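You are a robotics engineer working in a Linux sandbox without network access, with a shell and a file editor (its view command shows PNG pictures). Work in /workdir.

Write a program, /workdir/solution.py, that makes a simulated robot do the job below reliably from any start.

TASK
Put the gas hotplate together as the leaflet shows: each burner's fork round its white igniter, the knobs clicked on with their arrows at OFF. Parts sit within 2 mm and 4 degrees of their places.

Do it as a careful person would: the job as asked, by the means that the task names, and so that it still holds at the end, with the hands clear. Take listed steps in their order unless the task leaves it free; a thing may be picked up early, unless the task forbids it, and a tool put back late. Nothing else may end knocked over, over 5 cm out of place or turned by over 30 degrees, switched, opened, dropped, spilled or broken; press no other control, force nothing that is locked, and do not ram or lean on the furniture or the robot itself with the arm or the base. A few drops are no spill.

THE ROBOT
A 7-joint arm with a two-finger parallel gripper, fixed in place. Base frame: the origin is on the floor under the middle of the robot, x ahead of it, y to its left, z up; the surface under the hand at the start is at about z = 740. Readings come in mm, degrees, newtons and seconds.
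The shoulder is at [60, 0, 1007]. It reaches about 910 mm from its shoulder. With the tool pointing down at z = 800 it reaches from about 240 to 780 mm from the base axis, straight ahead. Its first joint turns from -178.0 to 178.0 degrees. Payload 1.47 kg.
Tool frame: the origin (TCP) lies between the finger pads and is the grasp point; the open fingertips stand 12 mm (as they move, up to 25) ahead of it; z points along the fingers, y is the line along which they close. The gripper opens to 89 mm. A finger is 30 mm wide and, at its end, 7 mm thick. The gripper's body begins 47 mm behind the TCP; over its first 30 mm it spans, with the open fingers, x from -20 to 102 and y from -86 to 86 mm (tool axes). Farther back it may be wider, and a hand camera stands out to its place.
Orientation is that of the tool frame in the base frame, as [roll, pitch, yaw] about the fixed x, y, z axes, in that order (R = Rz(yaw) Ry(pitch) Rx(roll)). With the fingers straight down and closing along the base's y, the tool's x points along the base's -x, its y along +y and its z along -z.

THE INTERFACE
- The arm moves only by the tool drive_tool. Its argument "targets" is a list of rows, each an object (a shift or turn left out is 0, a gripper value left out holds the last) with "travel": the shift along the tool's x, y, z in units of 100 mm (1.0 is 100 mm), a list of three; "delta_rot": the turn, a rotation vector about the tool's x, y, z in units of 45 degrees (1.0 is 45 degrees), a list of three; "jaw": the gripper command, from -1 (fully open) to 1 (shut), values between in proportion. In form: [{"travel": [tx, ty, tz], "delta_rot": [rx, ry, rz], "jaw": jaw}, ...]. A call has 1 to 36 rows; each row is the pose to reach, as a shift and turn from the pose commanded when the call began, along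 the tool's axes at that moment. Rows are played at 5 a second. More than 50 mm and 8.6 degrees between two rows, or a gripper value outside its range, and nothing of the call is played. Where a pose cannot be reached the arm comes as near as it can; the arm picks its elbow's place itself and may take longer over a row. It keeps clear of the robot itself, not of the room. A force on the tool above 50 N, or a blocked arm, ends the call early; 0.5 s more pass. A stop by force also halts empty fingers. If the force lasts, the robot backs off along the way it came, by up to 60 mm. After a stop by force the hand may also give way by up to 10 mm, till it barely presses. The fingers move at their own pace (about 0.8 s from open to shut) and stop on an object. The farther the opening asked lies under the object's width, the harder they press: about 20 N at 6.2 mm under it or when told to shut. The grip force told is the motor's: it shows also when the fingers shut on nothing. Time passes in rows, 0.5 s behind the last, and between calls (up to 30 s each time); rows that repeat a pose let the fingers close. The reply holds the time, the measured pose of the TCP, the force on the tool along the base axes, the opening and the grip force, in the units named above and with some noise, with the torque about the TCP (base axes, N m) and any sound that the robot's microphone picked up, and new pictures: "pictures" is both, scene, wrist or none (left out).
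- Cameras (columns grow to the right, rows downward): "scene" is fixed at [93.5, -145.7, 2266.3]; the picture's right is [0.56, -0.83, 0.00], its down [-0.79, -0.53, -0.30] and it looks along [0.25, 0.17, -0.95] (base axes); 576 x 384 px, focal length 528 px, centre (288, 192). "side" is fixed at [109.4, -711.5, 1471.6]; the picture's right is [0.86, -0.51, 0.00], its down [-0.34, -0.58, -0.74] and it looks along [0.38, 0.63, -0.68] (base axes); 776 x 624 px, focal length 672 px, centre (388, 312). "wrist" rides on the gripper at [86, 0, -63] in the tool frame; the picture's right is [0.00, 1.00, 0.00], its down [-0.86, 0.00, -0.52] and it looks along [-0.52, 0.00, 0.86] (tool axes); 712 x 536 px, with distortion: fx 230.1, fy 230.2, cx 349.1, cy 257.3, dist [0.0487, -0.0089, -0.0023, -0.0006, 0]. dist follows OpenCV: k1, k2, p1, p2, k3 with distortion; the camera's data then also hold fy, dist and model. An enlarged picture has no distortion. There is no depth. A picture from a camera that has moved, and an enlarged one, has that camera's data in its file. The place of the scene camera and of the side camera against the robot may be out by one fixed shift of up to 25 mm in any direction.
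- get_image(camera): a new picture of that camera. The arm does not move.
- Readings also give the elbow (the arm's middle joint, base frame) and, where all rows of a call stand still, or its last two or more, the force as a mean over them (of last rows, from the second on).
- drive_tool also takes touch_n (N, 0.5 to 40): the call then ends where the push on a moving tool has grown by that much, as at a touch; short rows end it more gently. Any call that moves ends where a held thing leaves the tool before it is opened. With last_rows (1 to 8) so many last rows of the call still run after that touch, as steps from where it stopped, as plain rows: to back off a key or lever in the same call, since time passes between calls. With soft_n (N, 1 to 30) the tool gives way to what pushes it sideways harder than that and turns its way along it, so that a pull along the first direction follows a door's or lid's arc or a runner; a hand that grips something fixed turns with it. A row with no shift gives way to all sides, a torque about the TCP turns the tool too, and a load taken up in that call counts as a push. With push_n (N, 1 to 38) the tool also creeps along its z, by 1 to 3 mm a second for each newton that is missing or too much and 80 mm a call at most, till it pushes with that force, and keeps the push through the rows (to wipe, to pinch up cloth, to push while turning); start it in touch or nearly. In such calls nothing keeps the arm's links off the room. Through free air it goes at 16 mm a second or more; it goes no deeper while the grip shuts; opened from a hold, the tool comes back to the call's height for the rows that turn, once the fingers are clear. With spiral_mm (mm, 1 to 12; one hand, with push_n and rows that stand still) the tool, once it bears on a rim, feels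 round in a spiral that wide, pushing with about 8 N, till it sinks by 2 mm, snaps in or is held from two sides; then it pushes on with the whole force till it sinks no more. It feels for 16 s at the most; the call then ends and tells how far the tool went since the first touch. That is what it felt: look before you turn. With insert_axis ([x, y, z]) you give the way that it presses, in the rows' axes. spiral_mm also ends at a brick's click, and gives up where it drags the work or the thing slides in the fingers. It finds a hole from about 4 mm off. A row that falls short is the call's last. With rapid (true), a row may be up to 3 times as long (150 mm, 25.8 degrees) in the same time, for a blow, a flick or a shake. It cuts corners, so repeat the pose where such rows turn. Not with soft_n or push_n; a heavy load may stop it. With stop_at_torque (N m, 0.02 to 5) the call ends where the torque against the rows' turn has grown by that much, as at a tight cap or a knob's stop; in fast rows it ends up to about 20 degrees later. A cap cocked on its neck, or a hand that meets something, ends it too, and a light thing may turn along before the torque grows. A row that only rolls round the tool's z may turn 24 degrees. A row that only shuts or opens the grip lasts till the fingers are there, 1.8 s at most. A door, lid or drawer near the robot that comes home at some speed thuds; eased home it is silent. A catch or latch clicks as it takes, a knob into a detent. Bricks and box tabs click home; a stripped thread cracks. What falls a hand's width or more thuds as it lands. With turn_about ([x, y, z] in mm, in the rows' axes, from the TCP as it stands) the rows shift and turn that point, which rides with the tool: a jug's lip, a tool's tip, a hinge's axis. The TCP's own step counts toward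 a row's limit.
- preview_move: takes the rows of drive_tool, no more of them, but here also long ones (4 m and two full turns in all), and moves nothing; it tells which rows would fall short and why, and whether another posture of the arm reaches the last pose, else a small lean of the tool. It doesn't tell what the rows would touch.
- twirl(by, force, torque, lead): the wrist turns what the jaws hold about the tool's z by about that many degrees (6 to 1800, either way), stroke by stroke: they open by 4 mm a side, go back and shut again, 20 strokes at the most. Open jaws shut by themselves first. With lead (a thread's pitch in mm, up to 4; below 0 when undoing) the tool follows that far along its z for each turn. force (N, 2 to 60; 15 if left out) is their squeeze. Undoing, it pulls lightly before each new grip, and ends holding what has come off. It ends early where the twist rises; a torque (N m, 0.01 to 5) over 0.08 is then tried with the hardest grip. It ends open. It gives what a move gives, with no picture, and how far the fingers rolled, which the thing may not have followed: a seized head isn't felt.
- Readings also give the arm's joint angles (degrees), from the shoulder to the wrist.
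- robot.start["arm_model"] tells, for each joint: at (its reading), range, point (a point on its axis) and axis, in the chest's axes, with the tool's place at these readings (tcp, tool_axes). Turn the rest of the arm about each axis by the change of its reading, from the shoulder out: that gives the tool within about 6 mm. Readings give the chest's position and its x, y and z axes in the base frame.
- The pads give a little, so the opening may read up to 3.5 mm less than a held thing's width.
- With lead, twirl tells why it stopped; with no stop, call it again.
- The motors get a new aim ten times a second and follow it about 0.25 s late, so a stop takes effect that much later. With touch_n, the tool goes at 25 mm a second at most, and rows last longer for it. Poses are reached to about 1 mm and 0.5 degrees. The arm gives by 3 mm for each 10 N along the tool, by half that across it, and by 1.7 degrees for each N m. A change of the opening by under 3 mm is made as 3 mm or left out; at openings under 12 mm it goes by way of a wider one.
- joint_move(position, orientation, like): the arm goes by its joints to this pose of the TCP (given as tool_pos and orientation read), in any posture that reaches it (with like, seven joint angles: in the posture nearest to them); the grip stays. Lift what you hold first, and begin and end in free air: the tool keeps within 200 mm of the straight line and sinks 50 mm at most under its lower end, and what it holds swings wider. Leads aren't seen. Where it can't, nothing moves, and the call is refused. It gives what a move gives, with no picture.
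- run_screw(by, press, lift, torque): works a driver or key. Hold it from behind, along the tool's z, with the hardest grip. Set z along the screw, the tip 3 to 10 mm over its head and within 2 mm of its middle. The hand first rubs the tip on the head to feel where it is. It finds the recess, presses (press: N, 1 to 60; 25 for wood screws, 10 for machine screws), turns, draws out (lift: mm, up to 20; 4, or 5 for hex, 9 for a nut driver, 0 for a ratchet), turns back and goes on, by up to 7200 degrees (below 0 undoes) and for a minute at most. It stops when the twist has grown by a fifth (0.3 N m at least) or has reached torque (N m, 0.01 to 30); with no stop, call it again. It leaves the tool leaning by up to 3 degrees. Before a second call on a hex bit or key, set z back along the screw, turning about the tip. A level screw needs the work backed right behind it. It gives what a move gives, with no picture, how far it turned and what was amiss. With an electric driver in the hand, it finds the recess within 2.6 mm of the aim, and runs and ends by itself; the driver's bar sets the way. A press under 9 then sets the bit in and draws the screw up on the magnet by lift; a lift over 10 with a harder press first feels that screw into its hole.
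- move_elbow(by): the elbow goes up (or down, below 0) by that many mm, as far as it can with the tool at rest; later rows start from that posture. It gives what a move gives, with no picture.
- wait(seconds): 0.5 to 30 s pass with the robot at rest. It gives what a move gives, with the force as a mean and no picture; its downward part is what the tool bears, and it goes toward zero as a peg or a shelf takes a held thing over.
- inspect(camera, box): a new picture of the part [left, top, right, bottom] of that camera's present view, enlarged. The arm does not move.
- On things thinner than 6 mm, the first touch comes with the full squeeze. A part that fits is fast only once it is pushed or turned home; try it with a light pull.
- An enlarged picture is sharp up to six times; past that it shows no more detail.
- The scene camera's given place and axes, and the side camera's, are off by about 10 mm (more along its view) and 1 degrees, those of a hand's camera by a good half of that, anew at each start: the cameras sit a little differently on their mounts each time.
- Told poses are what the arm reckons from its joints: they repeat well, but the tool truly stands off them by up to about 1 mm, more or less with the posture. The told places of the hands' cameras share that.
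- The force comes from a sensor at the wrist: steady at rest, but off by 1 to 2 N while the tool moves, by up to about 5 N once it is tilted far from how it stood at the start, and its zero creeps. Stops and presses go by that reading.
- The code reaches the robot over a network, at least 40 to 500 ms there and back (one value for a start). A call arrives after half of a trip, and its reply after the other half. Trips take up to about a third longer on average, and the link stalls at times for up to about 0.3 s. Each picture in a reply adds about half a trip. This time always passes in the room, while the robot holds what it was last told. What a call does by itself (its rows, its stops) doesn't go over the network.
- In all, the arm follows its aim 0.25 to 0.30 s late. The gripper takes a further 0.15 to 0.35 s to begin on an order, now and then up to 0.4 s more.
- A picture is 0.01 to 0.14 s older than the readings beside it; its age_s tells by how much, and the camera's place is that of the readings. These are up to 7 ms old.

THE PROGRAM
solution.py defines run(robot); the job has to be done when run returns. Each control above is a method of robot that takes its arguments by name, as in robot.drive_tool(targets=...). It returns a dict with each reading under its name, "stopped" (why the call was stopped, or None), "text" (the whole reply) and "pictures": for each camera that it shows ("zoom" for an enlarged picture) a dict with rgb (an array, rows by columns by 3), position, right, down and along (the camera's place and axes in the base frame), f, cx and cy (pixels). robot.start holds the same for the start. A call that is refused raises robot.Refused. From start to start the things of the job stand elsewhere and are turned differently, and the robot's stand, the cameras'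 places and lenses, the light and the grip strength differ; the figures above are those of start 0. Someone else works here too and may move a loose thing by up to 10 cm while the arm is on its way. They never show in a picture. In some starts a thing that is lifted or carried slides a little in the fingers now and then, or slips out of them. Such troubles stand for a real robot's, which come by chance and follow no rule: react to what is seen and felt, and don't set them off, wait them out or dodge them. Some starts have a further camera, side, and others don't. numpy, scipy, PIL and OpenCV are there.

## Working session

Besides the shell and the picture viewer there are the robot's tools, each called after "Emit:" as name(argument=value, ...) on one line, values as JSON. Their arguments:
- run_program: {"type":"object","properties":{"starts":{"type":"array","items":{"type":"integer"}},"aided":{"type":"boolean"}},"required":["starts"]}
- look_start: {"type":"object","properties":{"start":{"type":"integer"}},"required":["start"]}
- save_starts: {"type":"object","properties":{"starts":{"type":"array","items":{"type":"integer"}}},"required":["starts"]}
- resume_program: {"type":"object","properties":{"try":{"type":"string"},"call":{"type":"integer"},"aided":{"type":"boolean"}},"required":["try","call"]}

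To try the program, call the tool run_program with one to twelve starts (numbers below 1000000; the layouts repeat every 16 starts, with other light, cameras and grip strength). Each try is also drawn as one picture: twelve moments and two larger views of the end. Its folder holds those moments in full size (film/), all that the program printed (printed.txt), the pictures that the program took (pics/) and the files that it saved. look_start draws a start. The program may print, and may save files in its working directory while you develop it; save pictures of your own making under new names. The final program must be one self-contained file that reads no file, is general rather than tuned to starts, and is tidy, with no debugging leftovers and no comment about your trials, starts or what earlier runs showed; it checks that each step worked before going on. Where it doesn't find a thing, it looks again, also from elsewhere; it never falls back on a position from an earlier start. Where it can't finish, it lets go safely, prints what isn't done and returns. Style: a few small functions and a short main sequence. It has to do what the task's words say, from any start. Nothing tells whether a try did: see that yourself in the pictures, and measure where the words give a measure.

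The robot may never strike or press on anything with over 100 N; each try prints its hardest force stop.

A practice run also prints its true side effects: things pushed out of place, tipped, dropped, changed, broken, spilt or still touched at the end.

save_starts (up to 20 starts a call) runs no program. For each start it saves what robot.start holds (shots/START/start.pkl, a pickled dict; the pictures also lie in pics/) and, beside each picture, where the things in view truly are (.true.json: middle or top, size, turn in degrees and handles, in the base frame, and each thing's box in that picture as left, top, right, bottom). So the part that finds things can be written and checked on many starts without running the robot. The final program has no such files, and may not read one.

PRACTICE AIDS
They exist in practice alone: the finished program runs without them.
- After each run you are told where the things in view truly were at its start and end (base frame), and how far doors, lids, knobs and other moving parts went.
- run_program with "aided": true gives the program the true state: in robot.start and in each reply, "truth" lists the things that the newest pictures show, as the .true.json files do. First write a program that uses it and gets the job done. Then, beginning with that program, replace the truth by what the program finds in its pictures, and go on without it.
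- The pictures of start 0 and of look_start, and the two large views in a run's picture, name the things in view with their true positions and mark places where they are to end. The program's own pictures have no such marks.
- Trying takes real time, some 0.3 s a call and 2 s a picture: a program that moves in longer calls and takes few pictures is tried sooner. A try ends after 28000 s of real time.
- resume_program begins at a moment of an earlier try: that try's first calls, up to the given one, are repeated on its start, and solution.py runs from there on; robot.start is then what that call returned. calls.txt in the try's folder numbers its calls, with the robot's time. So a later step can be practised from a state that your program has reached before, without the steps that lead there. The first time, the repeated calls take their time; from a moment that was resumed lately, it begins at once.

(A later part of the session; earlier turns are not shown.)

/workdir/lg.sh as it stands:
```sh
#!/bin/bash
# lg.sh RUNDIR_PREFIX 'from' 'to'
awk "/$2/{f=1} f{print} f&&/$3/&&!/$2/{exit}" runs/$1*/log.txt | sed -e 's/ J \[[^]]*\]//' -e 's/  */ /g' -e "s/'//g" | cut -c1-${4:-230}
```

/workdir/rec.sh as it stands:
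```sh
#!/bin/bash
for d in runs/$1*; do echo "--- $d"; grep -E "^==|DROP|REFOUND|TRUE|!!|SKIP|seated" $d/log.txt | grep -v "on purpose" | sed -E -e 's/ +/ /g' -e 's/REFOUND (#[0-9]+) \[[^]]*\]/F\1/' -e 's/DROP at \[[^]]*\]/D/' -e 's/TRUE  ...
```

Emit:
run_program(starts=[100,101,102,103,104,105,106,107,108,109,110,111], aided=true)

```text
start 100: the program ran to its end; ended at 1384 s after 552 calls; force stops 0; side effects: none; picture: runs/017_start100/film.png
truly, at the start (base frame, mm): hotplate base middle [439.0, 85.0, 789.0], turned -91.0 degrees; large drip ring middle [378.0, 445.0, 747.0], turned -77.0 degrees; large burner body middle [694.0, 253.0, 756.0], turned -65.0 degrees; large flame ring middle [701.0, 114.0, 748.0], turned -87.0 degrees; black ring cap middle [720.0, -60.0, 747.0], turned 88.0 degrees; inner flame crown middle [422.0, 663.0, 750.0], turned 89.0 degrees; inner burner disc middle [393.0, 590.0, 747.0], turned -91.0 degrees; large grate middle [672.0, 486.0, 774.0], turned -133.0 degrees; small drip ring middle [364.0, -250.0, 747.0], turned -108.0 degrees; small burner body middle [722.0, -280.0, 755.0], turned -34.0 degrees; small flame ring middle [804.0, -185.0, 748.0], turned -61.0 degrees; small burner disc middle [710.0, -411.0, 747.0], turned -5.0 degrees; small grate middle [558.0, -265.0, 774.0], turned -97.0 degrees; red gas knob middle [350.0, -389.0, 754.0], turned -178.0 degrees; red gas knob middle [377.0, -516.0, 754.0], turned 49.0 degrees; red gas knob middle [456.0, -444.0, 754.0], turned -26.0 degrees
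truly, at the end (base frame, mm): hotplate base middle [440.0, 85.0, 789.0], turned -91.0 degrees; large drip ring middle [467.0, 195.0, 807.0], turned -94.0 degrees; large burner body middle [462.0, 194.0, 822.0], turned -91.0 degrees; large flame ring middle [469.0, 194.0, 834.0], turned -78.0 degrees; black ring cap middle [468.0, 195.0, 843.0], turned 117.0 degrees; inner flame crown middle [468.0, 195.0, 836.0], turned 61.0 degrees; inner burner disc middle [468.0, 195.0, 847.0], turned -110.0 degrees; large grate middle [468.0, 194.0, 834.0], turned 179.0 degrees; small drip ring middle [466.0, -41.0, 807.0], turned -69.0 degrees; small burner body middle [460.0, -40.0, 821.0], turned -89.0 degrees; small flame ring middle [466.0, -40.0, 834.0], turned -91.0 degrees; small burner disc middle [467.0, -40.0, 843.0], turned -16.0 degrees; small grate middle [466.0, -41.0, 834.0], turned -90.0 degrees; red gas knob middle [315.0, -39.0, 817.0], turned -91.0 degrees; red gas knob middle [317.0, 146.0, 817.0], turned -91.0 degrees; red gas knob middle [318.0, 246.0, 817.0], turned -91.0 degrees
the arm did not get to its goal: stopped in row 7: the held thing left the tool; the commanded pose is now the measured one
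the arm did not get to its goal: stopped in row 9: the held thing left the tool; the commanded pose is now the measured one
the arm did not get to its goal: stopped in row 8: the held thing left the tool; the commanded pose is now the measured one
the large grate does not go on to its seat
the large grate does not go on to its seat
the large grate does not go on to its seat
the large grate does not go on to its seat
the large grate does not go on to its seat
the arm did not get to its goal: stopped in row 10: the held thing left the tool; the commanded pose is now the measured one

start 101: the program ran to its end; ended at 333 s after 126 calls; force stops 0; side effects: none; picture: runs/017_start101/film.png
truly, at the start (base frame, mm): hotplate base middle [418.0, 79.0, 789.0], turned -92.0 degrees; large drip ring middle [365.0, 453.0, 747.0], turned 178.0 degrees; large burner body middle [699.0, 202.0, 756.0], turned -169.0 degrees; large flame ring middle [696.0, 52.0, 748.0], turned -100.0 degrees; black ring cap middle [718.0, -73.0, 747.0], turned -179.0 degrees; inner flame crown middle [451.0, 594.0, 750.0], turned 125.0 degrees; inner burner disc middle [328.0, 622.0, 747.0], turned -24.0 degrees; large grate middle [630.0, 486.0, 774.0], turned 118.0 degrees; small drip ring middle [381.0, -285.0, 747.0], turned -22.0 degrees; small burner body middle [847.0, -240.0, 755.0], turned 153.0 degrees; small flame ring middle [770.0, -372.0, 748.0], turned 70.0 degrees; small burner disc middle [638.0, -205.0, 747.0], turned 98.0 degrees; small grate middle [602.0, -396.0, 774.0], turned 57.0 degrees; red gas knob middle [309.0, -460.0, 754.0], turned 91.0 degrees; red gas knob middle [421.0, -513.0, 754.0], turned -165.0 degrees; red gas knob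 middle [372.0, -428.0, 754.0], turned 56.0 degrees
truly, at the end (base frame, mm): hotplate base middle [422.0, 72.0, 789.0], turned -92.0 degrees; large drip ring middle [483.0, 360.0, 782.0], turned -176.0 degrees; large burner body middle [699.0, 202.0, 756.0], turned -169.0 degrees; large flame ring middle [696.0, 52.0, 748.0], turned -100.0 degrees; black ring cap middle [718.0, -73.0, 747.0], turned -179.0 degrees; inner flame crown middle [451.0, 594.0, 750.0], turned 125.0 degrees; inner burner disc middle [328.0, 622.0, 747.0], turned -24.0 degrees; large grate middle [631.0, 487.0, 774.0], turned 118.0 degrees; small drip ring middle [381.0, -285.0, 747.0], turned -22.0 degrees; small burner body middle [847.0, -240.0, 755.0], turned 153.0 degrees; small flame ring middle [770.0, -372.0, 748.0], turned 70.0 degrees; small burner disc middle [638.0, -205.0, 747.0], turned 98.0 degrees; small grate middle [602.0, -396.0, 774.0], turned 57.0 degrees; red gas knob middle [309.0, -460.0, 754.0], turned 91.0 degrees; red gas knob middle [421.0, -513.0, 754.0], turned -165.0 degrees; red gas knob middle [372.0, -428.0, 754.0], turned 56.0 degrees
the arm did not get to its goal: stopped in row 15: the held thing left the tool; the commanded pose is now the measured one
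the large drip ring is not to be seen
the large drip ring is not to be seen
the large drip ring is not to be seen
the large drip ring is not to be seen
the large drip ring is not to be seen
the large drip ring is not to be seen
the large drip ring is not to be seen
Traceback (most recent call last):
  File "solution.py", line 1137, in run
    try: _run(_Spy(robot))
         ~~~~^^^^^^^^^^^^^
  File "solution.py", line 1063, in run
    mount(job, part)
    ~~~~~^^^^^^^^^^^
  File "solution.py", line 1134, in mount
    _J[:]=[j,p.name,j.parts.index(p)]; _say('==',p.name); return _mount(j,p)
                                                                 ~~~~~~^^^^^
  File "solution.py", line 1054, in mount
    raise Trouble(f"the {part.name} could not be put on")
<run_path>.Trouble: the large drip ring could not be put on

start 102: the program ran to its end; ended at 842 s after 338 calls; force stops 0; side effects: none; picture: runs/017_start102/film.png
truly, at the start (base frame, mm): hotplate base middle [425.0, 22.0, 789.0], turned -88.0 degrees; large drip ring middle [360.0, 376.0, 747.0], turned -91.0 degrees; large burner body middle [724.0, 208.0, 756.0], turned 118.0 degrees; large flame ring middle [669.0, 71.0, 748.0], turned -91.0 degrees; black ring cap middle [725.0, -76.0, 747.0], turned -125.0 degrees; inner flame crown middle [535.0, 560.0, 750.0], turned 15.0 degrees; inner burner disc middle [384.0, 575.0, 747.0], turned 157.0 degrees; large grate middle [634.0, 405.0, 774.0], turned -175.0 degrees; small drip ring middle [328.0, -322.0, 747.0], turned -102.0 degrees; small burner body middle [677.0, -252.0, 755.0], turned -111.0 degrees; small flame ring middle [458.0, -306.0, 748.0], turned -13.0 degrees; small burner disc middle [823.0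, -329.0, 747.0], turned -126.0 degrees; small grate middle [614.0, -469.0, 774.0], turned -1.0 degrees; red gas knob middle [364.0, -458.0, 754.0], turned -37.0 degrees; red gas knob middle [385.0, -525.0, 754.0], turned -46.0 degrees; red gas knob middle [451.0, -439.0, 754.0], turned -115.0 degrees
truly, at the end (base frame, mm): hotplate base middle [425.0, 22.0, 789.0], turned -88.0 degrees; large drip ring middle [450.0, 132.0, 807.0], turned -120.0 degrees; large burner body middle [443.0, 133.0, 822.0], turned -87.0 degrees; large flame ring middle [450.0, 133.0, 834.0], turned -56.0 degrees; black ring cap middle [449.0, 132.0, 843.0], turned -103.0 degrees; inner flame crown middle [449.0, 134.0, 836.0], turned -33.0 degrees; inner burner disc middle [449.0, 135.0, 847.0], turned 117.0 degrees; large grate middle [634.0, 405.0, 774.0], turned -175.0 degrees; small drip ring middle [455.0, -101.0, 807.0], turned -72.0 degrees; small burner body middle [450.0, -102.0, 821.0], turned -89.0 degrees; small flame ring middle [456.0, -102.0, 834.0], turned 9.0 degrees; small burner disc middle [456.0, -103.0, 843.0], turned -165.0 degrees; small grate middle [614.0, -469.0, 774.0], turned -1.0 degrees; red gas knob middle [364.0, -458.0, 754.0], turned -37.0 degrees; red gas knob middle [385.0, -525.0, 754.0], turned -46.0 degrees; red gas knob middle [451.0, -439.0, 754.0], turned -115.0 degrees
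the arm did not get to its goal: stopped in row 6: the held thing left the tool; the commanded pose is now the measured one
the arm did not get to its goal: out of reach
the arm did not get to its goal: out of reach
the arm did not get to its goal: out of reach
the arm did not get to its goal: out of reach
the arm did not get to its goal: out of reach
the small burner disc is not where it should be
the arm did not get to its goal: out of reach
Traceback (most recent call last):
  File "solution.py", line 1137, in run
    try: _run(_Spy(robot))
         ~~~~^^^^^^^^^^^^^
  File "solution.py", line 1063, in run
    mount(job, part)
    ~~~~~^^^^^^^^^^^
  File "solution.py", line 1134, in mount
    _J[:]=[j,p.name,j.parts.index(p)]; _say('==',p.name); return _mount(j,p)
                                                                 ~~~~~~^^^^^
  File "solution.py", line 1054, in mount
    raise Trouble(f"the {part.name} could not be put on")
<run_path>.Trouble: the small burner disc could not be put on

start 103: the program ran to its end; ended at 680 s after 272 calls; force stops 0; side effects: none; picture: runs/017_start103/film.png
truly, at the start (base frame, mm): hotplate base middle [445.0, 70.0, 789.0], turned -90.0 degrees; large drip ring middle [387.0, 418.0, 747.0], turned -88.0 degrees; large burner body middle [719.0, 216.0, 756.0], turned -72.0 degrees; large flame ring middle [715.0, 71.0, 748.0], turned -176.0 degrees; black ring cap middle [745.0, -53.0, 747.0], turned -86.0 degrees; inner flame crown middle [323.0, 631.0, 750.0], turned 63.0 degrees; inner burner disc middle [437.0, 578.0, 747.0], turned -140.0 degrees; large grate middle [679.0, 541.0, 774.0], turned 68.0 degrees; small drip ring middle [360.0, -275.0, 747.0], turned -1.0 degrees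; small burner body middle [712.0, -168.0, 755.0], turned 96.0 degrees; small flame ring middle [856.0, -231.0, 748.0], turned -48.0 degrees; small burner disc middle [720.0, -312.0, 747.0], turned 151.0 degrees; small grate middle [562.0, -332.0, 774.0], turned -84.0 degrees; red gas knob middle [436.0, -524.0, 754.0], turned 40.0 degrees; red gas knob middle [351.0, -467.0, 754.0], turned 25.0 degrees; red gas knob middle [498.0, -508.0, 754.0], turned -31.0 degrees
truly, at the end (base frame, mm): hotplate base middle [445.0, 70.0, 789.0], turned -90.0 degrees; large drip ring middle [473.0, 180.0, 807.0], turned -118.0 degrees; large burner body middle [467.0, 180.0, 822.0], turned -91.0 degrees; large flame ring middle [473.0, 180.0, 834.0], turned -156.0 degrees; black ring cap middle [473.0, 181.0, 843.0], turned -76.0 degrees; inner flame crown middle [474.0, 179.0, 836.0], turned 10.0 degrees; inner burner disc middle [474.0, 179.0, 847.0], turned 178.0 degrees; large grate middle [473.0, 181.0, 834.0], turned 0.0 degrees; small drip ring middle [473.0, -54.0, 807.0], turned 28.0 degrees; small burner body middle [467.0, -54.0, 821.0], turned -90.0 degrees; small flame ring middle [474.0, -54.0, 834.0], turned -99.0 degrees; small burner disc middle [474.0, -55.0, 843.0], turned 171.0 degrees; small grate middle [473.0, -55.0, 834.0], turned -90.0 degrees; red gas knob middle [322.0, 130.0, 817.0], turned -90.0 degrees; red gas knob middle [322.0, -55.0, 817.0], turned -90.0 degrees; red gas knob middle [322.0, 230.0, 817.0], turned -90.0 degrees
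the fingers did not close on the small burner body

start 104: the program ran to its end; ended at 563 s after 252 calls; force stops 0; side effects: none; picture: runs/017_start104/film.png
truly, at the start (base frame, mm): hotplate base middle [421.0, 23.0, 789.0], turned -92.0 degrees; large drip ring middle [400.0, 424.0, 747.0], turned 22.0 degrees; large burner body middle [735.0, 213.0, 756.0], turned -81.0 degrees; large flame ring middle [678.0, 77.0, 748.0], turned -96.0 degrees; black ring cap middle [748.0, -57.0, 747.0], turned -95.0 degrees; inner flame crown middle [375.0, 588.0, 750.0], turned 161.0 degrees; inner burner disc middle [298.0, 590.0, 747.0], turned 171.0 degrees; large grate middle [657.0, 398.0, 774.0], turned 96.0 degrees; small drip ring middle [375.0, -317.0, 747.0], turned -1.0 degrees; small burner body middle [677.0, -210.0, 755.0], turned -113.0 degrees; small flame ring middle [829.0, -216.0, 748.0], turned 140.0 degrees; small burner disc middle [725.0, -314.0, 747.0], turned -113.0 degrees; small grate middle [582.0, -483.0, 774.0], turned -90.0 degrees; red gas knob middle [349.0, -471.0, 754.0], turned 179.0 degrees; red gas knob middle [460.0, -527.0, 754.0], turned -159.0 degrees; red gas knob middle [499.0, -352.0, 754.0], turned 18.0 degrees
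truly, at the end (base frame, mm): hotplate base middle [421.0, 23.0, 789.0], turned -92.0 degrees; large drip ring middle [453.0, 132.0, 807.0], turned -10.0 degrees; large burner body middle [447.0, 132.0, 822.0], turned -92.0 degrees; large flame ring middle [453.0, 132.0, 834.0], turned -79.0 degrees; black ring cap middle [454.0, 132.0, 843.0], turned -87.0 degrees; inner flame crown middle [453.0, 131.0, 836.0], turned 116.0 degrees; inner burner disc middle [454.0, 131.0, 847.0], turned 120.0 degrees; large grate middle [453.0, 132.0, 834.0], turned 88.0 degrees; small drip ring middle [444.0, -103.0, 807.0], turned 26.0 degrees; small burner body middle [439.0, -103.0, 821.0], turned -91.0 degrees; small flame ring middle [445.0, -103.0, 834.0], turned 107.0 degrees; small burner disc middle [445.0, -103.0, 843.0], turned -84.0 degrees; small grate middle [446.0, -103.0, 834.0], turned -92.0 degrees; red gas knob middle [294.0, -98.0, 817.0], turned -92.0 degrees; red gas knob middle [303.0, 186.0, 817.0], turned -92.0 degrees; red gas knob middle [300.0, 86.0, 817.0], turned -92.0 degrees
the knob does not click on

start 105: the program ran to its end; ended at 651 s after 275 calls; force stops 0; side effects: none; picture: runs/017_start105/film.png
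truly, at the start (base frame, mm): hotplate base middle [445.0, 70.0, 789.0], turned -90.0 degrees; large drip ring middle [352.0, 416.0, 747.0], turned -82.0 degrees; large burner body middle [720.0, 271.0, 756.0], turned -15.0 degrees; large flame ring middle [690.0, 126.0, 748.0], turned -82.0 degrees; black ring cap middle [709.0, -16.0, 747.0], turned -151.0 degrees; inner flame crown middle [440.0, 592.0, 750.0], turned -121.0 degrees; inner burner disc middle [340.0, 660.0, 747.0], turned -62.0 degrees; large grate middle [734.0, 475.0, 774.0], turned -98.0 degrees; small drip ring middle [342.0, -268.0, 747.0], turned -82.0 degrees; small burner body middle [746.0, -226.0, 755.0], turned 145.0 degrees; small flame ring middle [853.0, -227.0, 748.0], turned -143.0 degrees; small burner disc middle [691.0, -417.0, 747.0], turned -90.0 degrees; small grate middle [542.0, -275.0, 774.0], turned -87.0 degrees; red gas knob middle [385.0, -390.0, 754.0], turned -90.0 degrees; red gas knob middle [323.0, -495.0, 754.0], turned 162.0 degrees; red gas knob middle [420.0, -513.0, 754.0], turned 130.0 degrees
truly, at the end (base frame, mm): hotplate base middle [445.0, 70.0, 789.0], turned -90.0 degrees; large drip ring middle [473.0, 179.0, 807.0], turned -121.0 degrees; large burner body middle [467.0, 181.0, 822.0], turned -90.0 degrees; large flame ring middle [472.0, 181.0, 834.0], turned -70.0 degrees; black ring cap middle [473.0, 180.0, 843.0], turned -122.0 degrees; inner flame crown middle [473.0, 180.0, 836.0], turned -138.0 degrees; inner burner disc middle [473.0, 179.0, 847.0], turned -109.0 degrees; large grate middle [474.0, 180.0, 834.0], turned -180.0 degrees; small drip ring middle [472.0, -55.0, 807.0], turned -51.0 degrees; small burner body middle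 [467.0, -55.0, 821.0], turned -89.0 degrees; small flame ring middle [473.0, -55.0, 834.0], turned 167.0 degrees; small burner disc middle [473.0, -55.0, 843.0], turned -50.0 degrees; small grate middle [474.0, -55.0, 834.0], turned -90.0 degrees; red gas knob middle [322.0, 130.0, 817.0], turned -90.0 degrees; red gas knob middle [322.0, -55.0, 817.0], turned -90.0 degrees; red gas knob middle [322.0, 230.0, 817.0], turned -90.0 degrees
the arm did not get to its goal: stopped in row 18: the held thing left the tool; the commanded pose is now the measured one
the fingers did not close on the inner flame crown

start 106: the program ran to its end; ended at 682 s after 271 calls; force stops 0; side effects: none; picture: runs/017_start106/film.png
truly, at the start (base frame, mm): hotplate base middle [445.0, 70.0, 789.0], turned -90.0 degrees; large drip ring middle [362.0, 451.0, 747.0], turned 104.0 degrees; large burner body middle [721.0, 265.0, 756.0], turned -51.0 degrees; large flame ring middle [711.0, 101.0, 748.0], turned -86.0 degrees; black ring cap middle [698.0, -44.0, 747.0], turned -80.0 degrees; inner flame crown middle [415.0, 654.0, 750.0], turned -40.0 degrees; inner burner disc middle [523.0, 340.0, 747.0], turned 57.0 degrees; large grate middle [698.0, 489.0, 774.0], turned 18.0 degrees; small drip ring middle [352.0, -270.0, 747.0], turned -89.0 degrees; small burner body middle [684.0, -166.0, 755.0], turned -34.0 degrees; small flame ring middle [755.0, -267.0, 748.0], turned 80.0 degrees; small burner disc middle [796.0, -414.0, 747.0], turned -62.0 degrees; small grate middle [561.0, -343.0, 774.0], turned 126.0 degrees; red gas knob middle [311.0, -458.0, 754.0], turned -2.0 degrees; red gas knob middle [286.0, -402.0, 754.0], turned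 132.0 degrees; red gas knob middle [405.0, -509.0, 754.0], turned -133.0 degrees
truly, at the end (base frame, mm): hotplate base middle [445.0, 70.0, 789.0], turned -90.0 degrees; large drip ring middle [473.0, 181.0, 807.0], turned 64.0 degrees; large burner body middle [467.0, 180.0, 822.0], turned -91.0 degrees; large flame ring middle [473.0, 180.0, 834.0], turned -66.0 degrees; black ring cap middle [473.0, 181.0, 843.0], turned -50.0 degrees; inner flame crown middle [473.0, 180.0, 836.0], turned -62.0 degrees; inner burner disc middle [474.0, 179.0, 847.0], turned -5.0 degrees; large grate middle [474.0, 180.0, 834.0], turned 0.0 degrees; small drip ring middle [473.0, -54.0, 807.0], turned -59.0 degrees; small burner body middle [467.0, -55.0, 821.0], turned -90.0 degrees; small flame ring middle [473.0, -55.0, 834.0], turned 71.0 degrees; small burner disc middle [473.0, -55.0, 843.0], turned -2.0 degrees; small grate middle [474.0, -55.0, 834.0], turned -180.0 degrees; red gas knob middle [319.0, -313.0, 754.0], turned -44.0 degrees; red gas knob middle [322.0, -55.0, 817.0], turned -90.0 degrees; red gas knob middle [322.0, 230.0, 817.0], turned -90.0 degrees
the arm did not get to its goal: stopped in row 11: the held thing left the tool; the commanded pose is now the measured one
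the fingers met something on their way to the red gas knob

start 107: the program ran to its end; ended at 634 s after 255 calls; force stops 0; side effects: none; picture: runs/017_start107/film.png
truly, at the start (base frame, mm): hotplate base middle [446.0, -30.0, 789.0], turned -90.0 degrees; large drip ring middle [310.0, 346.0, 747.0], turned -86.0 degrees; large burner body middle [719.0, 179.0, 756.0], turned -78.0 degrees; large flame ring middle [699.0, 33.0, 748.0], turned -84.0 degrees; black ring cap middle [693.0, -134.0, 747.0], turned -111.0 degrees; inner flame crown middle [300.0, 489.0, 750.0], turned -115.0 degrees; inner burner disc middle [523.0, 254.0, 747.0], turned 71.0 degrees; large grate middle [587.0, 426.0, 774.0], turned 10.0 degrees; small drip ring middle [357.0, -378.0, 747.0], turned -72.0 degrees; small burner body middle [696.0, -260.0, 755.0], turned -95.0 degrees; small flame ring middle [799.0, -424.0, 748.0], turned 83.0 degrees; small burner disc middle [710.0, -396.0, 747.0], turned 162.0 degrees; small grate middle [547.0, -373.0, 774.0], turned 90.0 degrees; red gas knob middle [374.0, -516.0, 754.0], turned 95.0 degrees; red gas knob middle [526.0, -497.0, 754.0], turned 22.0 degrees; red gas knob middle [437.0, -567.0, 754.0], turned -127.0 degrees
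truly, at the end (base frame, mm): hotplate base middle [446.0, -30.0, 789.0], turned -90.0 degrees; large drip ring middle [473.0, 80.0, 807.0], turned -136.0 degrees; large burner body middle [468.0, 80.0, 822.0], turned -89.0 degrees; large flame ring middle [473.0, 80.0, 834.0], turned -74.0 degrees; black ring cap middle [473.0, 80.0, 843.0], turned -81.0 degrees; inner flame crown middle [474.0, 80.0, 836.0], turned -165.0 degrees; inner burner disc middle [474.0, 79.0, 847.0], turned 4.0 degrees; large grate middle [474.0, 80.0, 834.0], turned 0.0 degrees; small drip ring middle [473.0, -154.0, 807.0], turned -42.0 degrees; small burner body middle [467.0, -155.0, 821.0], turned -91.0 degrees; small flame ring middle [474.0, -155.0, 834.0], turned 112.0 degrees; small burner disc middle [473.0, -155.0, 843.0], turned 151.0 degrees; small grate middle [474.0, -155.0, 834.0], turned 90.0 degrees; red gas knob middle [322.0, 30.0, 817.0], turned -90.0 degrees; red gas knob middle [322.0, -155.0, 817.0], turned -90.0 degrees; red gas knob middle [322.0, 130.0, 817.0], turned -90.0 degrees
the fingers did not close on the red gas knob

start 108: the program ran to its end; ended at 657 s after 267 calls; force stops 0; side effects: none; picture: runs/017_start108/film.png
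truly, at the start (base frame, mm): hotplate base middle [428.0, 57.0, 789.0], turned -87.0 degrees; large drip ring middle [391.0, 428.0, 747.0], turned -70.0 degrees; large burner body middle [693.0, 252.0, 756.0], turned -90.0 degrees; large flame ring middle [692.0, 108.0, 748.0], turned -172.0 degrees; black ring cap middle [673.0, -19.0, 747.0], turned -91.0 degrees; inner flame crown middle [407.0, 588.0, 750.0], turned -172.0 degrees; inner burner disc middle [338.0, 591.0, 747.0], turned -149.0 degrees; large grate middle [680.0, 478.0, 774.0], turned 21.0 degrees; small drip ring middle [392.0, -266.0, 747.0], turned 1.0 degrees; small burner body middle [723.0, -134.0, 755.0], turned 76.0 degrees; small flame ring middle [618.0, -480.0, 748.0], turned 97.0 degrees; small burner disc middle [822.0, -283.0, 747.0], turned 119.0 degrees; small grate middle [625.0, -292.0, 774.0], turned -96.0 degrees; red gas knob middle [276.0, -507.0, 754.0], turned -20.0 degrees; red gas knob middle [354.0, -427.0, 754.0], turned -75.0 degrees; red gas knob middle [431.0, -443.0, 754.0], turned 28.0 degrees
truly, at the end (base frame, mm): hotplate base middle [428.0, 57.0, 789.0], turned -87.0 degrees; large drip ring middle [449.0, 168.0, 807.0], turned -96.0 degrees; large burner body middle [443.0, 168.0, 822.0], turned -86.0 degrees; large flame ring middle [449.0, 168.0, 834.0], turned -148.0 degrees; black ring cap middle [449.0, 168.0, 843.0], turned -57.0 degrees; inner flame crown middle [450.0, 168.0, 836.0], turned 148.0 degrees; inner burner disc middle [450.0, 168.0, 847.0], turned 172.0 degrees; large grate middle [680.0, 478.0, 774.0], turned 21.0 degrees; small drip ring middle [463.0, -66.0, 807.0], turned 33.0 degrees; small burner body middle [457.0, -66.0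, 821.0], turned -87.0 degrees; small flame ring middle [462.0, -66.0, 834.0], turned 150.0 degrees; small burner disc middle [462.0, -67.0, 843.0], turned 74.0 degrees; small grate middle [625.0, -292.0, 774.0], turned -96.0 degrees; red gas knob middle [276.0, -507.0, 754.0], turned -20.0 degrees; red gas knob middle [354.0, -427.0, 754.0], turned -75.0 degrees; red gas knob middle [431.0, -443.0, 754.0], turned 28.0 degrees
the small burner disc is not to be seen
the small burner disc is not to be seen
the small burner disc is not to be seen
the arm did not get to its goal: out of reach
the arm did not get to its goal: out of reach
the arm did not get to its goal: out of reach
the arm did not get to its goal: out of reach
Traceback (most recent call last):
  File "solution.py", line 1137, in run
    try: _run(_Spy(robot))
         ~~~~^^^^^^^^^^^^^
  File "solution.py", line 1063, in run
    mount(job, part)
    ~~~~~^^^^^^^^^^^
  File "solution.py", line 1134, in mount
    _J[:]=[j,p.name,j.parts.index(p)]; _say('==',p.name); return _mount(j,p)
                                                                 ~~~~~~^^^^^
  File "solution.py", line 1054, in mount
    raise Trouble(f"the {part.name} could not be put on")
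<run_path>.Trouble: the small burner disc could not be put on

start 109: the program ran to its end; ended at 735 s after 303 calls; force stops 0; side effects: none; picture: runs/017_start109/film.png
truly, at the start (base frame, mm): hotplate base middle [473.0, 37.0, 789.0], turned -90.0 degrees; large drip ring middle [454.0, 384.0, 747.0], turned -98.0 degrees; large burner body middle [742.0, 205.0, 756.0], turned -53.0 degrees; large flame ring middle [738.0, 67.0, 748.0], turned -91.0 degrees; black ring cap middle [785.0, -59.0, 747.0], turned 75.0 degrees; inner flame crown middle [313.0, 327.0, 750.0], turned 144.0 degrees; inner burner disc middle [485.0, 543.0, 747.0], turned 45.0 degrees; large grate middle [706.0, 505.0, 774.0], turned -74.0 degrees; small drip ring middle [394.0, -338.0, 747.0], turned -91.0 degrees; small burner body middle [748.0, -177.0, 755.0], turned 83.0 degrees; small flame ring middle [767.0, -264.0, 748.0], turned 2.0 degrees; small burner disc middle [807.0, -403.0, 747.0], turned -60.0 degrees; small grate middle [595.0, -370.0, 774.0], turned -106.0 degrees; red gas knob middle [305.0, -516.0, 754.0], turned 64.0 degrees; red gas knob middle [416.0, -478.0, 754.0], turned 83.0 degrees; red gas knob middle [430.0, -565.0, 754.0], turned -167.0 degrees
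truly, at the end (base frame, mm): hotplate base middle [473.0, 37.0, 789.0], turned -90.0 degrees; large drip ring middle [501.0, 147.0, 807.0], turned -118.0 degrees; large burner body middle [495.0, 147.0, 822.0], turned -89.0 degrees; large flame ring middle [501.0, 147.0, 834.0], turned -73.0 degrees; black ring cap middle [502.0, 147.0, 843.0], turned 174.0 degrees; inner flame crown middle [501.0, 147.0, 836.0], turned 109.0 degrees; inner burner disc middle [501.0, 152.0, 853.0], turned 79.0 degrees; large grate middle [502.0, 146.0, 834.0], turned -90.0 degrees; small drip ring middle [500.0, -88.0, 807.0], turned -63.0 degrees; small burner body middle [494.0, -88.0, 821.0], turned -90.0 degrees; small flame ring middle [500.0, -88.0, 834.0], turned 32.0 degrees; small burner disc middle [500.0, -87.0, 843.0], turned -81.0 degrees; small grate middle [501.0, -89.0, 834.0], turned -90.0 degrees; red gas knob middle [349.0, -88.0, 817.0], turned -90.0 degrees; red gas knob middle [349.0, 97.0, 817.0], turned -90.0 degrees; red gas knob middle [350.0, 197.0, 817.0], turned -90.0 degrees
the arm did not get to its goal: stopped in row 5: the held thing left the tool; the commanded pose is now the measured one
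the arm did not get to its goal: stopped in row 10: the held thing left the tool; the commanded pose is now the measured one
the fingers did not close on the red gas knob

start 110: the program ran to its end; ended at 632 s after 240 calls; force stops 0; side effects: none; picture: runs/017_start110/film.png
truly, at the start (base frame, mm): hotplate base middle [433.0, 69.0, 789.0], turned -89.0 degrees; large drip ring middle [400.0, 447.0, 747.0], turned -99.0 degrees; large burner body middle [743.0, 239.0, 756.0], turned 92.0 degrees; large flame ring middle [675.0, 115.0, 748.0], turned -97.0 degrees; black ring cap middle [731.0, -9.0, 747.0], turned -88.0 degrees; inner flame crown middle [417.0, 669.0, 750.0], turned 144.0 degrees; inner burner disc middle [381.0, 599.0, 747.0], turned 136.0 degrees; large grate middle [666.0, 525.0, 774.0], turned -167.0 degrees; small drip ring middle [483.0, -473.0, 747.0], turned -179.0 degrees; small burner body middle [709.0, -233.0, 755.0], turned 100.0 degrees; small flame ring middle [718.0, -134.0, 748.0], turned -48.0 degrees; small burner disc middle [642.0, -463.0, 747.0], turned 89.0 degrees; small grate middle [560.0, -300.0, 774.0], turned -92.0 degrees; red gas knob middle [289.0, -485.0, 754.0], turned 12.0 degrees; red gas knob middle [370.0, -297.0, 754.0], turned 77.0 degrees; red gas knob middle [438.0, -323.0, 754.0], turned -112.0 degrees
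truly, at the end (base frame, mm): hotplate base middle [433.0, 69.0, 789.0], turned -89.0 degrees; large drip ring middle [458.0, 180.0, 807.0], turned -128.0 degrees; large burner body middle [453.0, 179.0, 822.0], turned -89.0 degrees; large flame ring middle [459.0, 179.0, 834.0], turned -86.0 degrees; black ring cap middle [459.0, 180.0, 843.0], turned -58.0 degrees; inner flame crown middle [459.0, 179.0, 836.0], turned 92.0 degrees; inner burner disc middle [460.0, 178.0, 847.0], turned 101.0 degrees; large grate middle [460.0, 180.0, 834.0], turned -179.0 degrees; small drip ring middle [462.0, -55.0, 807.0], turned -150.0 degrees; small burner body middle [457.0, -55.0, 821.0], turned -89.0 degrees; small flame ring middle [463.0, -54.0, 834.0], turned -47.0 degrees; small burner disc middle [463.0, -55.0, 843.0], turned 140.0 degrees; small grate middle [463.0, -55.0, 834.0], turned -89.0 degrees; red gas knob middle [312.0, -58.0, 817.0], turned -89.0 degrees; red gas knob middle [308.0, 127.0, 817.0], turned -89.0 degrees; red gas knob middle [307.0, 227.0, 817.0], turned -89.0 degrees

start 111: the program ran to its end; ended at 563 s after 248 calls; force stops 0; side effects: none; picture: runs/017_start111/film.png
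truly, at the start (base frame, mm): hotplate base middle [433.0, 81.0, 789.0], turned -90.0 degrees; large drip ring middle [357.0, 452.0, 747.0], turned -83.0 degrees; large burner body middle [710.0, 271.0, 756.0], turned -79.0 degrees; large flame ring middle [672.0, 119.0, 748.0], turned -92.0 degrees; black ring cap middle [748.0, -15.0, 747.0], turned 158.0 degrees; inner flame crown middle [303.0, 616.0, 750.0], turned -149.0 degrees; inner burner disc middle [443.0, 611.0, 747.0], turned -108.0 degrees; large grate middle [599.0, 454.0, 774.0], turned -90.0 degrees; small drip ring middle [350.0, -244.0, 747.0], turned -11.0 degrees; small burner body middle [709.0, -193.0, 755.0], turned -7.0 degrees; small flame ring middle [753.0, -386.0, 748.0], turned -107.0 degrees; small burner disc middle [813.0, -264.0, 747.0], turned -155.0 degrees; small grate middle [542.0, -278.0, 774.0], turned -97.0 degrees; red gas knob middle [335.0, -385.0, 754.0], turned 2.0 degrees; red gas knob middle [418.0, -452.0, 754.0], turned 24.0 degrees; red gas knob middle [478.0, -426.0, 754.0], turned 156.0 degrees
truly, at the end (base frame, mm): hotplate base middle [433.0, 81.0, 789.0], turned -90.0 degrees; large drip ring middle [460.0, 192.0, 807.0], turned -123.0 degrees; large burner body middle [455.0, 191.0, 822.0], turned -90.0 degrees; large flame ring middle [461.0, 191.0, 834.0], turned -81.0 degrees; black ring cap middle [461.0, 191.0, 843.0], turned 168.0 degrees; inner flame crown middle [461.0, 191.0, 836.0], turned 172.0 degrees; inner burner disc middle [461.0, 190.0, 847.0], turned -138.0 degrees; large grate middle [461.0, 192.0, 834.0], turned -90.0 degrees; small drip ring middle [461.0, -44.0, 807.0], turned 20.0 degrees; small burner body middle [455.0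, -43.0, 821.0], turned -90.0 degrees; small flame ring middle [461.0, -43.0, 834.0], turned -47.0 degrees; small burner disc middle [462.0, -44.0, 843.0], turned -174.0 degrees; small grate middle [461.0, -44.0, 834.0], turned -90.0 degrees; red gas knob middle [309.0, -44.0, 817.0], turned -90.0 degrees; red gas knob middle [309.0, 141.0, 817.0], turned -90.0 degrees; red gas knob middle [309.0, 241.0, 817.0], turned -90.0 degrees
```

```bash
cd /workdir && ./rec.sh 017 420 | grep -v -E "^ [a-z ]+ OK$"
```

```text
--- runs/017_start100

 inner flame crown!! travel @ 7: the held thing left the tool F#31 ERR [-0.7 -0.3 0.1] tilt 1/0 OK
 inner burner disc!! travel @ 9: the held thing left the tool F#47 ERR [-0.3 -0.1 -0.2] tilt 2/0!! travel @ 8: the held thing left the tool F#54 ERR [-1. -0.4 -0.4] tilt 2/0 OK
 large grate!! set_down does not go on to its seat F#74 ERR [-0.9 -0.1 -0.7] tilt 0/0 yaw -0.3!! set_down does not go on to its seat F#85 ERR [-1.1 -0.1 -0.6] tilt 0/0 yaw -0.3!! set_down does not go on to its seat F#96 ERR [-0.8 -0.4 -0.6] tilt 0/0 yaw -0.1!! set_down does not go on to its seat F#107 ERR [-0.4 -0.3 -0.5] tilt 0/0 yaw 0.0!! set_down does not go on to its seat!! best_fit is not where it should be F#12
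--- runs/017_start101

 large drip ring!! travel @ 15: the held thing left the tool!! best_fit is not where it should be!! find_again is not to be seen!! find_again is not to be seen!! find_again is not to be seen!! find_again is not to be seen!! find_again is not to be seen!! find_again is not to be seen!! find_again is not to be seen
--- runs/017_start102

 large flame ring!! travel @ 6: the held thing left the tool F#34 ERR [ 0.5 0.1 -2.3] tilt 1/0 OK
 small burner disc BAD [ 2.6 3.4 22.2 -3. 1.7 50.1]!! best_fit is not where it should be F#66 ERR [268.2 590. -77.5] tilt 62/0!! travel out of reach F#72 ERR [267.9 574.4 -86.9] tilt 85/0!! travel out of reach F#78 ERR [269.6 569.1 -86.8] tilt 79/0!! travel out of reach F#84 ERR [267.3 572.8 -78.8] tilt 86/0!! travel out of reach F#90 ERR [267.7 569.8 -76.9] tilt 80/0!! travel out of reach!! best_fit is not where it 
--- runs/017_start103

 small burner body!! pick_up the fingers did not close on body F#28 ERR [-0.9 -0.3 -0.8] tilt 0/0 yaw -0.1 OK
--- runs/017_start104

 red gas knob!! press_home the knob does not click on F#67 ERR [ 1.3 1.3 -1.3] tilt 0/0 yaw -0.7 OK
--- runs/017_start105

 small burner body!! travel @ 18: the held thing left the tool F#28 ERR [-0.3 0.3 0.4] tilt 25/24 yaw -1.2 OK
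 inner flame crown!! pick_up the fingers did not close on crown F#38 ERR [-0.3 -0.7 0.3] tilt 1/0 OK
--- runs/017_start106

 red gas knob!! travel @ 11: the held thing left the tool F#68 ERR [-2.7 -6. 3.4] tilt 30/0 yaw -0.0!! pick_up the fingers met something on their way to knob F#75 ERR [-0.2 0. 0.1] tilt 0/0 yaw 0.8 OK
--- runs/017_start107

 red gas knob!! pick_up the fingers did not close on knob F#58 ERR [-0.3 0.3 -0.1] tilt 0/0 yaw 0.1 OK
--- runs/017_start108

 small burner disc BAD [ 3.9 2.7 21.8 -3.1 1.5 40.1]!! best_fit is not where it should be!! find_again is not to be seen!! find_again is not to be seen!! find_again is not to be seen F#74 ERR [ 301.6 616.1 -102.5] tilt 72/0!! travel out of reach F#80 ERR [276.1 623.3 -53.6] tilt 59/0!! travel out of reach F#86 ERR [272.1 631.2 -52.3] tilt 59/0!! travel out of reach F#92 ERR [273.4 633.6 -55.8] tilt 59/0!! travel out 
--- runs/017_start109

 large flame ring!! travel @ 5: the held thing left the tool F#34 ERR [ 0.1 -0.3 0.7] tilt 0/0 OK
 inner burner disc!! travel @ 10: the held thing left the tool F#47 tilt 3 OK
 small burner disc BAD [-1.9 1.7 3.7 6.6 -0.3 70. ] F#62 ERR [ 0.3 -0.6 -0.1] tilt 0/0
 red gas knob!! pick_up the fingers did not close on knob F#80 ERR [-0.4 -0. -0.1] tilt 0/0 yaw -0.4 OK
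--- runs/017_start110

--- runs/017_start111

 small burner disc BAD [ 5.2 5.7 20.3 0.8 4.3 69.9] F#48 ERR [-0.4 -0.3 1.4] tilt 2/0
```

```bash
cd /workdir && ./lg.sh 017_start102 '== inner flame crown' '== large flame ring' 260; ./lg.sh 017_start102 '== inner burner disc' '== black ring' 260;  ./lg.sh 017_start102 '== small burner disc' 'REFOUND' 260 | head -30
```

```text
== inner flame crown
 plan tilt 20 roll 0 -> -17 cost 15
 . travel 29 43 ok [532.6, 558.5, 836.1] e [-1.7 0.1 0.3] F [0.2, -0.5, -0.5] w 42.4 G 0.0 t 186.8
 fit measure #25 q0.72 s3 d[ 1.4 1.8 0.1 -0. -0. 0. ] ERR [ 0.4 -0.2 1.7] tilt 0/0 [535.4 559.8 741.2]
 . pick_up 2 None ok [534.8, 560.7, 800.6] e [-0.9 0.5 0.7] F [0.3, -0.3, 0.0] w 42.4 G 0.1 t 188.4
 . pick_up 9 {touch_n: 5} None ok [533.9, 561.0, 775.8] e [-1.8 0.8 -0.1] F [0.4, -0.4, -0.4] w 42.4 G 0.0 t 190.9
 . pick_up 3 0 ok [534.9, 560.6, 775.9] e [-0.3 0.2 0. ] F [0.1, -1.3, 0.2] w 32.1 G 28.0 t 192.6
 . travel 23 None ok [450.5, 133.5, 889.7] e [ 0.3 -0.3 0.4] F [0.1, -0.4, -1.1] w 32.1 G 27.8 t 197.9
 fit measure_load #26 q0.70 s4 d[-0.2 -0.6 -0.1 0.5 1.8 0. ] ERR [0.3 0.2 1.3] tilt 2/0 [450.6 133.2 854.9]
 . set_down 2 None ok [451.5, 132.4, 874.9] e [ 0.6 -0.9 -0.5] F [-0.1, -0.7, -1.3] w 32.1 G 27.5 t 199.5
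 . set_down 9 {touch_n: 4} None NO [451.5, 133.3, 860.8] e [ 0.6 -0. 3.4] F [-0.2, -0.8, -0.5] w 32.1 G 27.6 @ 9 TOUCH t 202.1
 down [ 0.3 0.3 -0.6 -0.2 0.2 0.3]
 . let_go 3 37 ok [451.6, 133.4, 860.8] e [0.1 0.1 0. ] F [-0.1, -0.7, -0.2] w 37.3 G 0.0 t 203.8
 . let_go 8 None ok [451.2, 134.2, 921.3] e [-0.3 0.1 0.5] F [0.1, -0.8, -0.6] w 37.3 G 0.2 t 206.1
 fit measure #27 q0.77 s2 d[ 0.5 0.7 0.6 -0.6 -0. -0. ] ERR [0.9 0.1 1.7] tilt 1/0 [450.8 133. 827.2]
 seated True [-0.1 0.9 0.6 -0.6 -0.3 40. ]
== large flame ring
== inner burner disc
 plan tilt 0 roll -0 -> 3 cost 0
 . travel 30 48 ok [387.2, 569.8, 832.0] e [ 1.2 -0.2 2.2] F [-0.1, -0.3, 0.0] w 48.3 G 0.0 t 322.2
 fit measure #41 q0.86 s3 d[-1.6 4.9 -0.1 0. -0. -0. ] ERR [ 0.4 -0.1 1. ] tilt 0/0 [384.4 574.9 741. ]
 . pick_up 2 None ok [385.3, 575.0, 795.3] e [0.9 0.1 1.6] F [0.0, -0.3, -0.6] w 48.3 G 0.1 t 323.9
 . pick_up 9 {touch_n: 5} None ok [385.3, 575.2, 770.8] e [0.9 0.3 1.1] F [0.0, -0.5, -0.2] w 48.3 G 0.0 t 326.5
 . pick_up 3 0 ok [384.8, 574.8, 770.7] e [ 0.2 -0.2 0.7] F [0.0, -0.7, -0.1] w 35.6 G 27.9 t 328.2
 . travel 22 None ok [450.3, 132.5, 894.5] e [ 0.1 -0.1 0.2] F [-0.2, -0.8, -1.0] w 35.6 G 27.3 t 333.3
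 fit measure_load #42 q0.93 s4 d[-0.1 0.5 -0. -0.1 0.2 -0. ] ERR [ 0.1 -0.7 0.8] tilt 0/0 [450.1 132.3 864.8]
 . set_down 2 None ok [449.7, 132.6, 880.6] e [-0.5 -0.4 0.3] F [-0.6, -0.9, -0.8] w 35.6 G 28.3 t 334.9
 . set_down 7 {touch_n: 4} None NO [450.9, 132.9, 870.1] e [ 0.7 -0.1 2.8] F [-0.3, -0.6, 0.1] w 35.6 G 28.0 @ 7 TOUCH t 337.1
 down [ 0.7 0.5 -1.2 0.3 -0.1 0.1]
 . let_go 3 42 ok [449.8, 132.9, 870.5] e [-1.1 0. 0.4] F [0.1, -0.6, -0.1] w 41.6 G 0.1 t 338.8
 . let_go 8 None ok [450.3, 132.8, 930.2] e [-0.3 -0.1 0. ] F [0.1, -0.6, 0.1] w 41.6 G 0.1 t 341.1
 fit measure #43 q0.96 s2 d[ 0.2 -0.3 -0.6 0.4 -0.1 -0. ] ERR [-0.2 -0.5 1. ] tilt 0/0 [449.9 132.5 841. ]
 seated True [ 0.3 -0.1 -0.6 0.4 0.1 50. ]
== black ring cap
== small burner disc
 plan tilt 38 roll 14 -> -35 cost 43
 . travel 25 70 ok [812.8, -324.9, 830.9] e [ 1.2 2. -0.5] F [0.1, -0.9, -0.2] w 69.7 G 0.0 t 373.2
 fit measure #47 q0.97 s3 d[ 5.4 -1.3 -0. 0. 0. 0. ] ERR [ 0.4 -0.3 1.1] tilt 0/0 [ 823.4 -329.3 741.1]
 . pick_up 2 None ok [817.9, -327.1, 796.2] e [0.9 1. 0.8] F [0.5, -1.0, -0.4] w 69.7 G 0.0 t 374.8
 . pick_up 9 {touch_n: 5} None ok [817.7, -327.4, 770.8] e [ 0.7 0.7 -0.6] F [0.2, -0.9, -0.1] w 69.7 G 0.1 t 377.2
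 . pick_up 3 0 ok [817.7, -327.6, 771.3] e [0.5 0.4 0.1] F [0.2, -1.2, -0.3] w 58.1 G 27.5 t 379.1
 . travel 21 None ok [452.3, -98.3, 891.7] e [-0.2 -1.2 0.6] F [-0.2, -0.9, -2.2] w 58.1 G 27.2 t 384.1
 fit measure_load #48 q0.72 s4 d[ 0.1 -0.5 0.2 0.7 0.1 0. ] ERR [ 0.2 1. -0.7] tilt 0/0 [ 456.2 -103. 861.3]
 . set_down 2 None ok [452.1, -97.9, 877.9] e [-0. -0.6 0.6] F [-0.2, -1.3, -2.0] w 58.1 G 27.6 t 385.6
 . set_down 7 {touch_n: 4} None NO [453.0, -97.4, 866.1] e [ 0.9 -0.1 1.8] F [-0.3, -1.1, 0.3] w 58.1 G 27.8 @ 7 TOUCH t 388.0
 down [ 0.7 0.5 -2.2 0.1 0.1 0.1]
 . let_go 3 64 ok [452.1, -97.4, 866.2] e [-0.9 0. 0.1] F [-0.1, -1.0, -0.3] w 64.0 G 0.1 t 389.7
 . let_go 8 None ok [452.2, -96.9, 926.6] e [-1.2 -0. 0.5] F [0.1, -1.3, -0.4] w 64.0 G 0.1 t 392.0
 fit measure #49 q0.91 s8 d[ 4.3 0.2 22.2 -1.9 2.7 0.1] ERR [ 3.8 -1.6 24.1] tilt 3/0 [ 459.4 -104.6 860.1]
 seated False [ 2.6 3.4 22.2 -3. 1.7 50.1]
 . travel 11 None ok [467.1, -101.0, 1066.4] e [-0.7 -0.5 -0.6] F [-0.2, -1.2, -0.6] w 64.0 G 0.0 t 395.3
 untwist [-21. -12. 6. 113. 1. 79. -1.] None
 . travel 14 89 ok [442.9, -123.6, 981.2] e [-0.5 0.2 0.1] F [0.1, -0.7, -0.5] w 88.8 G 0.1 t 403.2
 . travel 14 89 ok [435.0, -97.9, 981.0] e [-0.2 0.3 -0.1] F [-0.4, -0.9, 0.2] w 88.8 G 0.1 t 407.0
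 . travel 14 89 ok [454.6, -79.9, 981.6] e [-0.3 0.1 0.5] F [-0.1, -1.1, -0.1] w 88.8 G 0.0 t 410.8
 . travel 19 89 ok [566.1, -424.1, 939.2] e [ 0.3 0.7 -0.5] F [-0.1, -1.0, -0.1] w 88.8 G 0.1 t 426.2
 . travel 14 89 ok [539.9, -432.2, 939.2] e [-0. -0.3 -0.5] F [0.1, -0.6, -0.2] w 88.8 G 0.0 t 429.9
 . travel 14 89 ok [535.5, -458.6, 939.4] e [ 0. -0.2 -0.3] F [-0.4, -0.6, -0.1] w 88.8 G 0.0 t 433.7
!! best_fit the small burner disc is not where it should be
 . travel 20 89 ok [329.6, -321.7, 1061.5] e [-0.4 0. -0.5] F [0.3, -0.9, -0.5] w 88.8 G 0.2 t 439.1
 . travel 12 89 ok [440.0, -177.5, 1062.4] e [-0.6 -0. 0.4] F [0.0, -0.9, -0.5] w 88.8 G 0.1 t 442.4
 . travel 12 89 ok [480.0, -0.1, 1062.4] e [ 0. -0.1 0.4] F [-0.1, -0.9, -0.4] w 88.8 G 0.1 t 446.3
 . travel 12 89 ok [440.3, 177.5, 1062.5] e [-0.3 0. 0.5] F [0.2, -1.2, 0.3] w 88.8 G 0.1 t 449.6
 . travel 12 89 ok [329.2, 321.6, 1062.1] e [-0.8 -0.1 0.1] F [0.2, -0.5, 0.0] w 88.8 G 0.0 t 452.9
```

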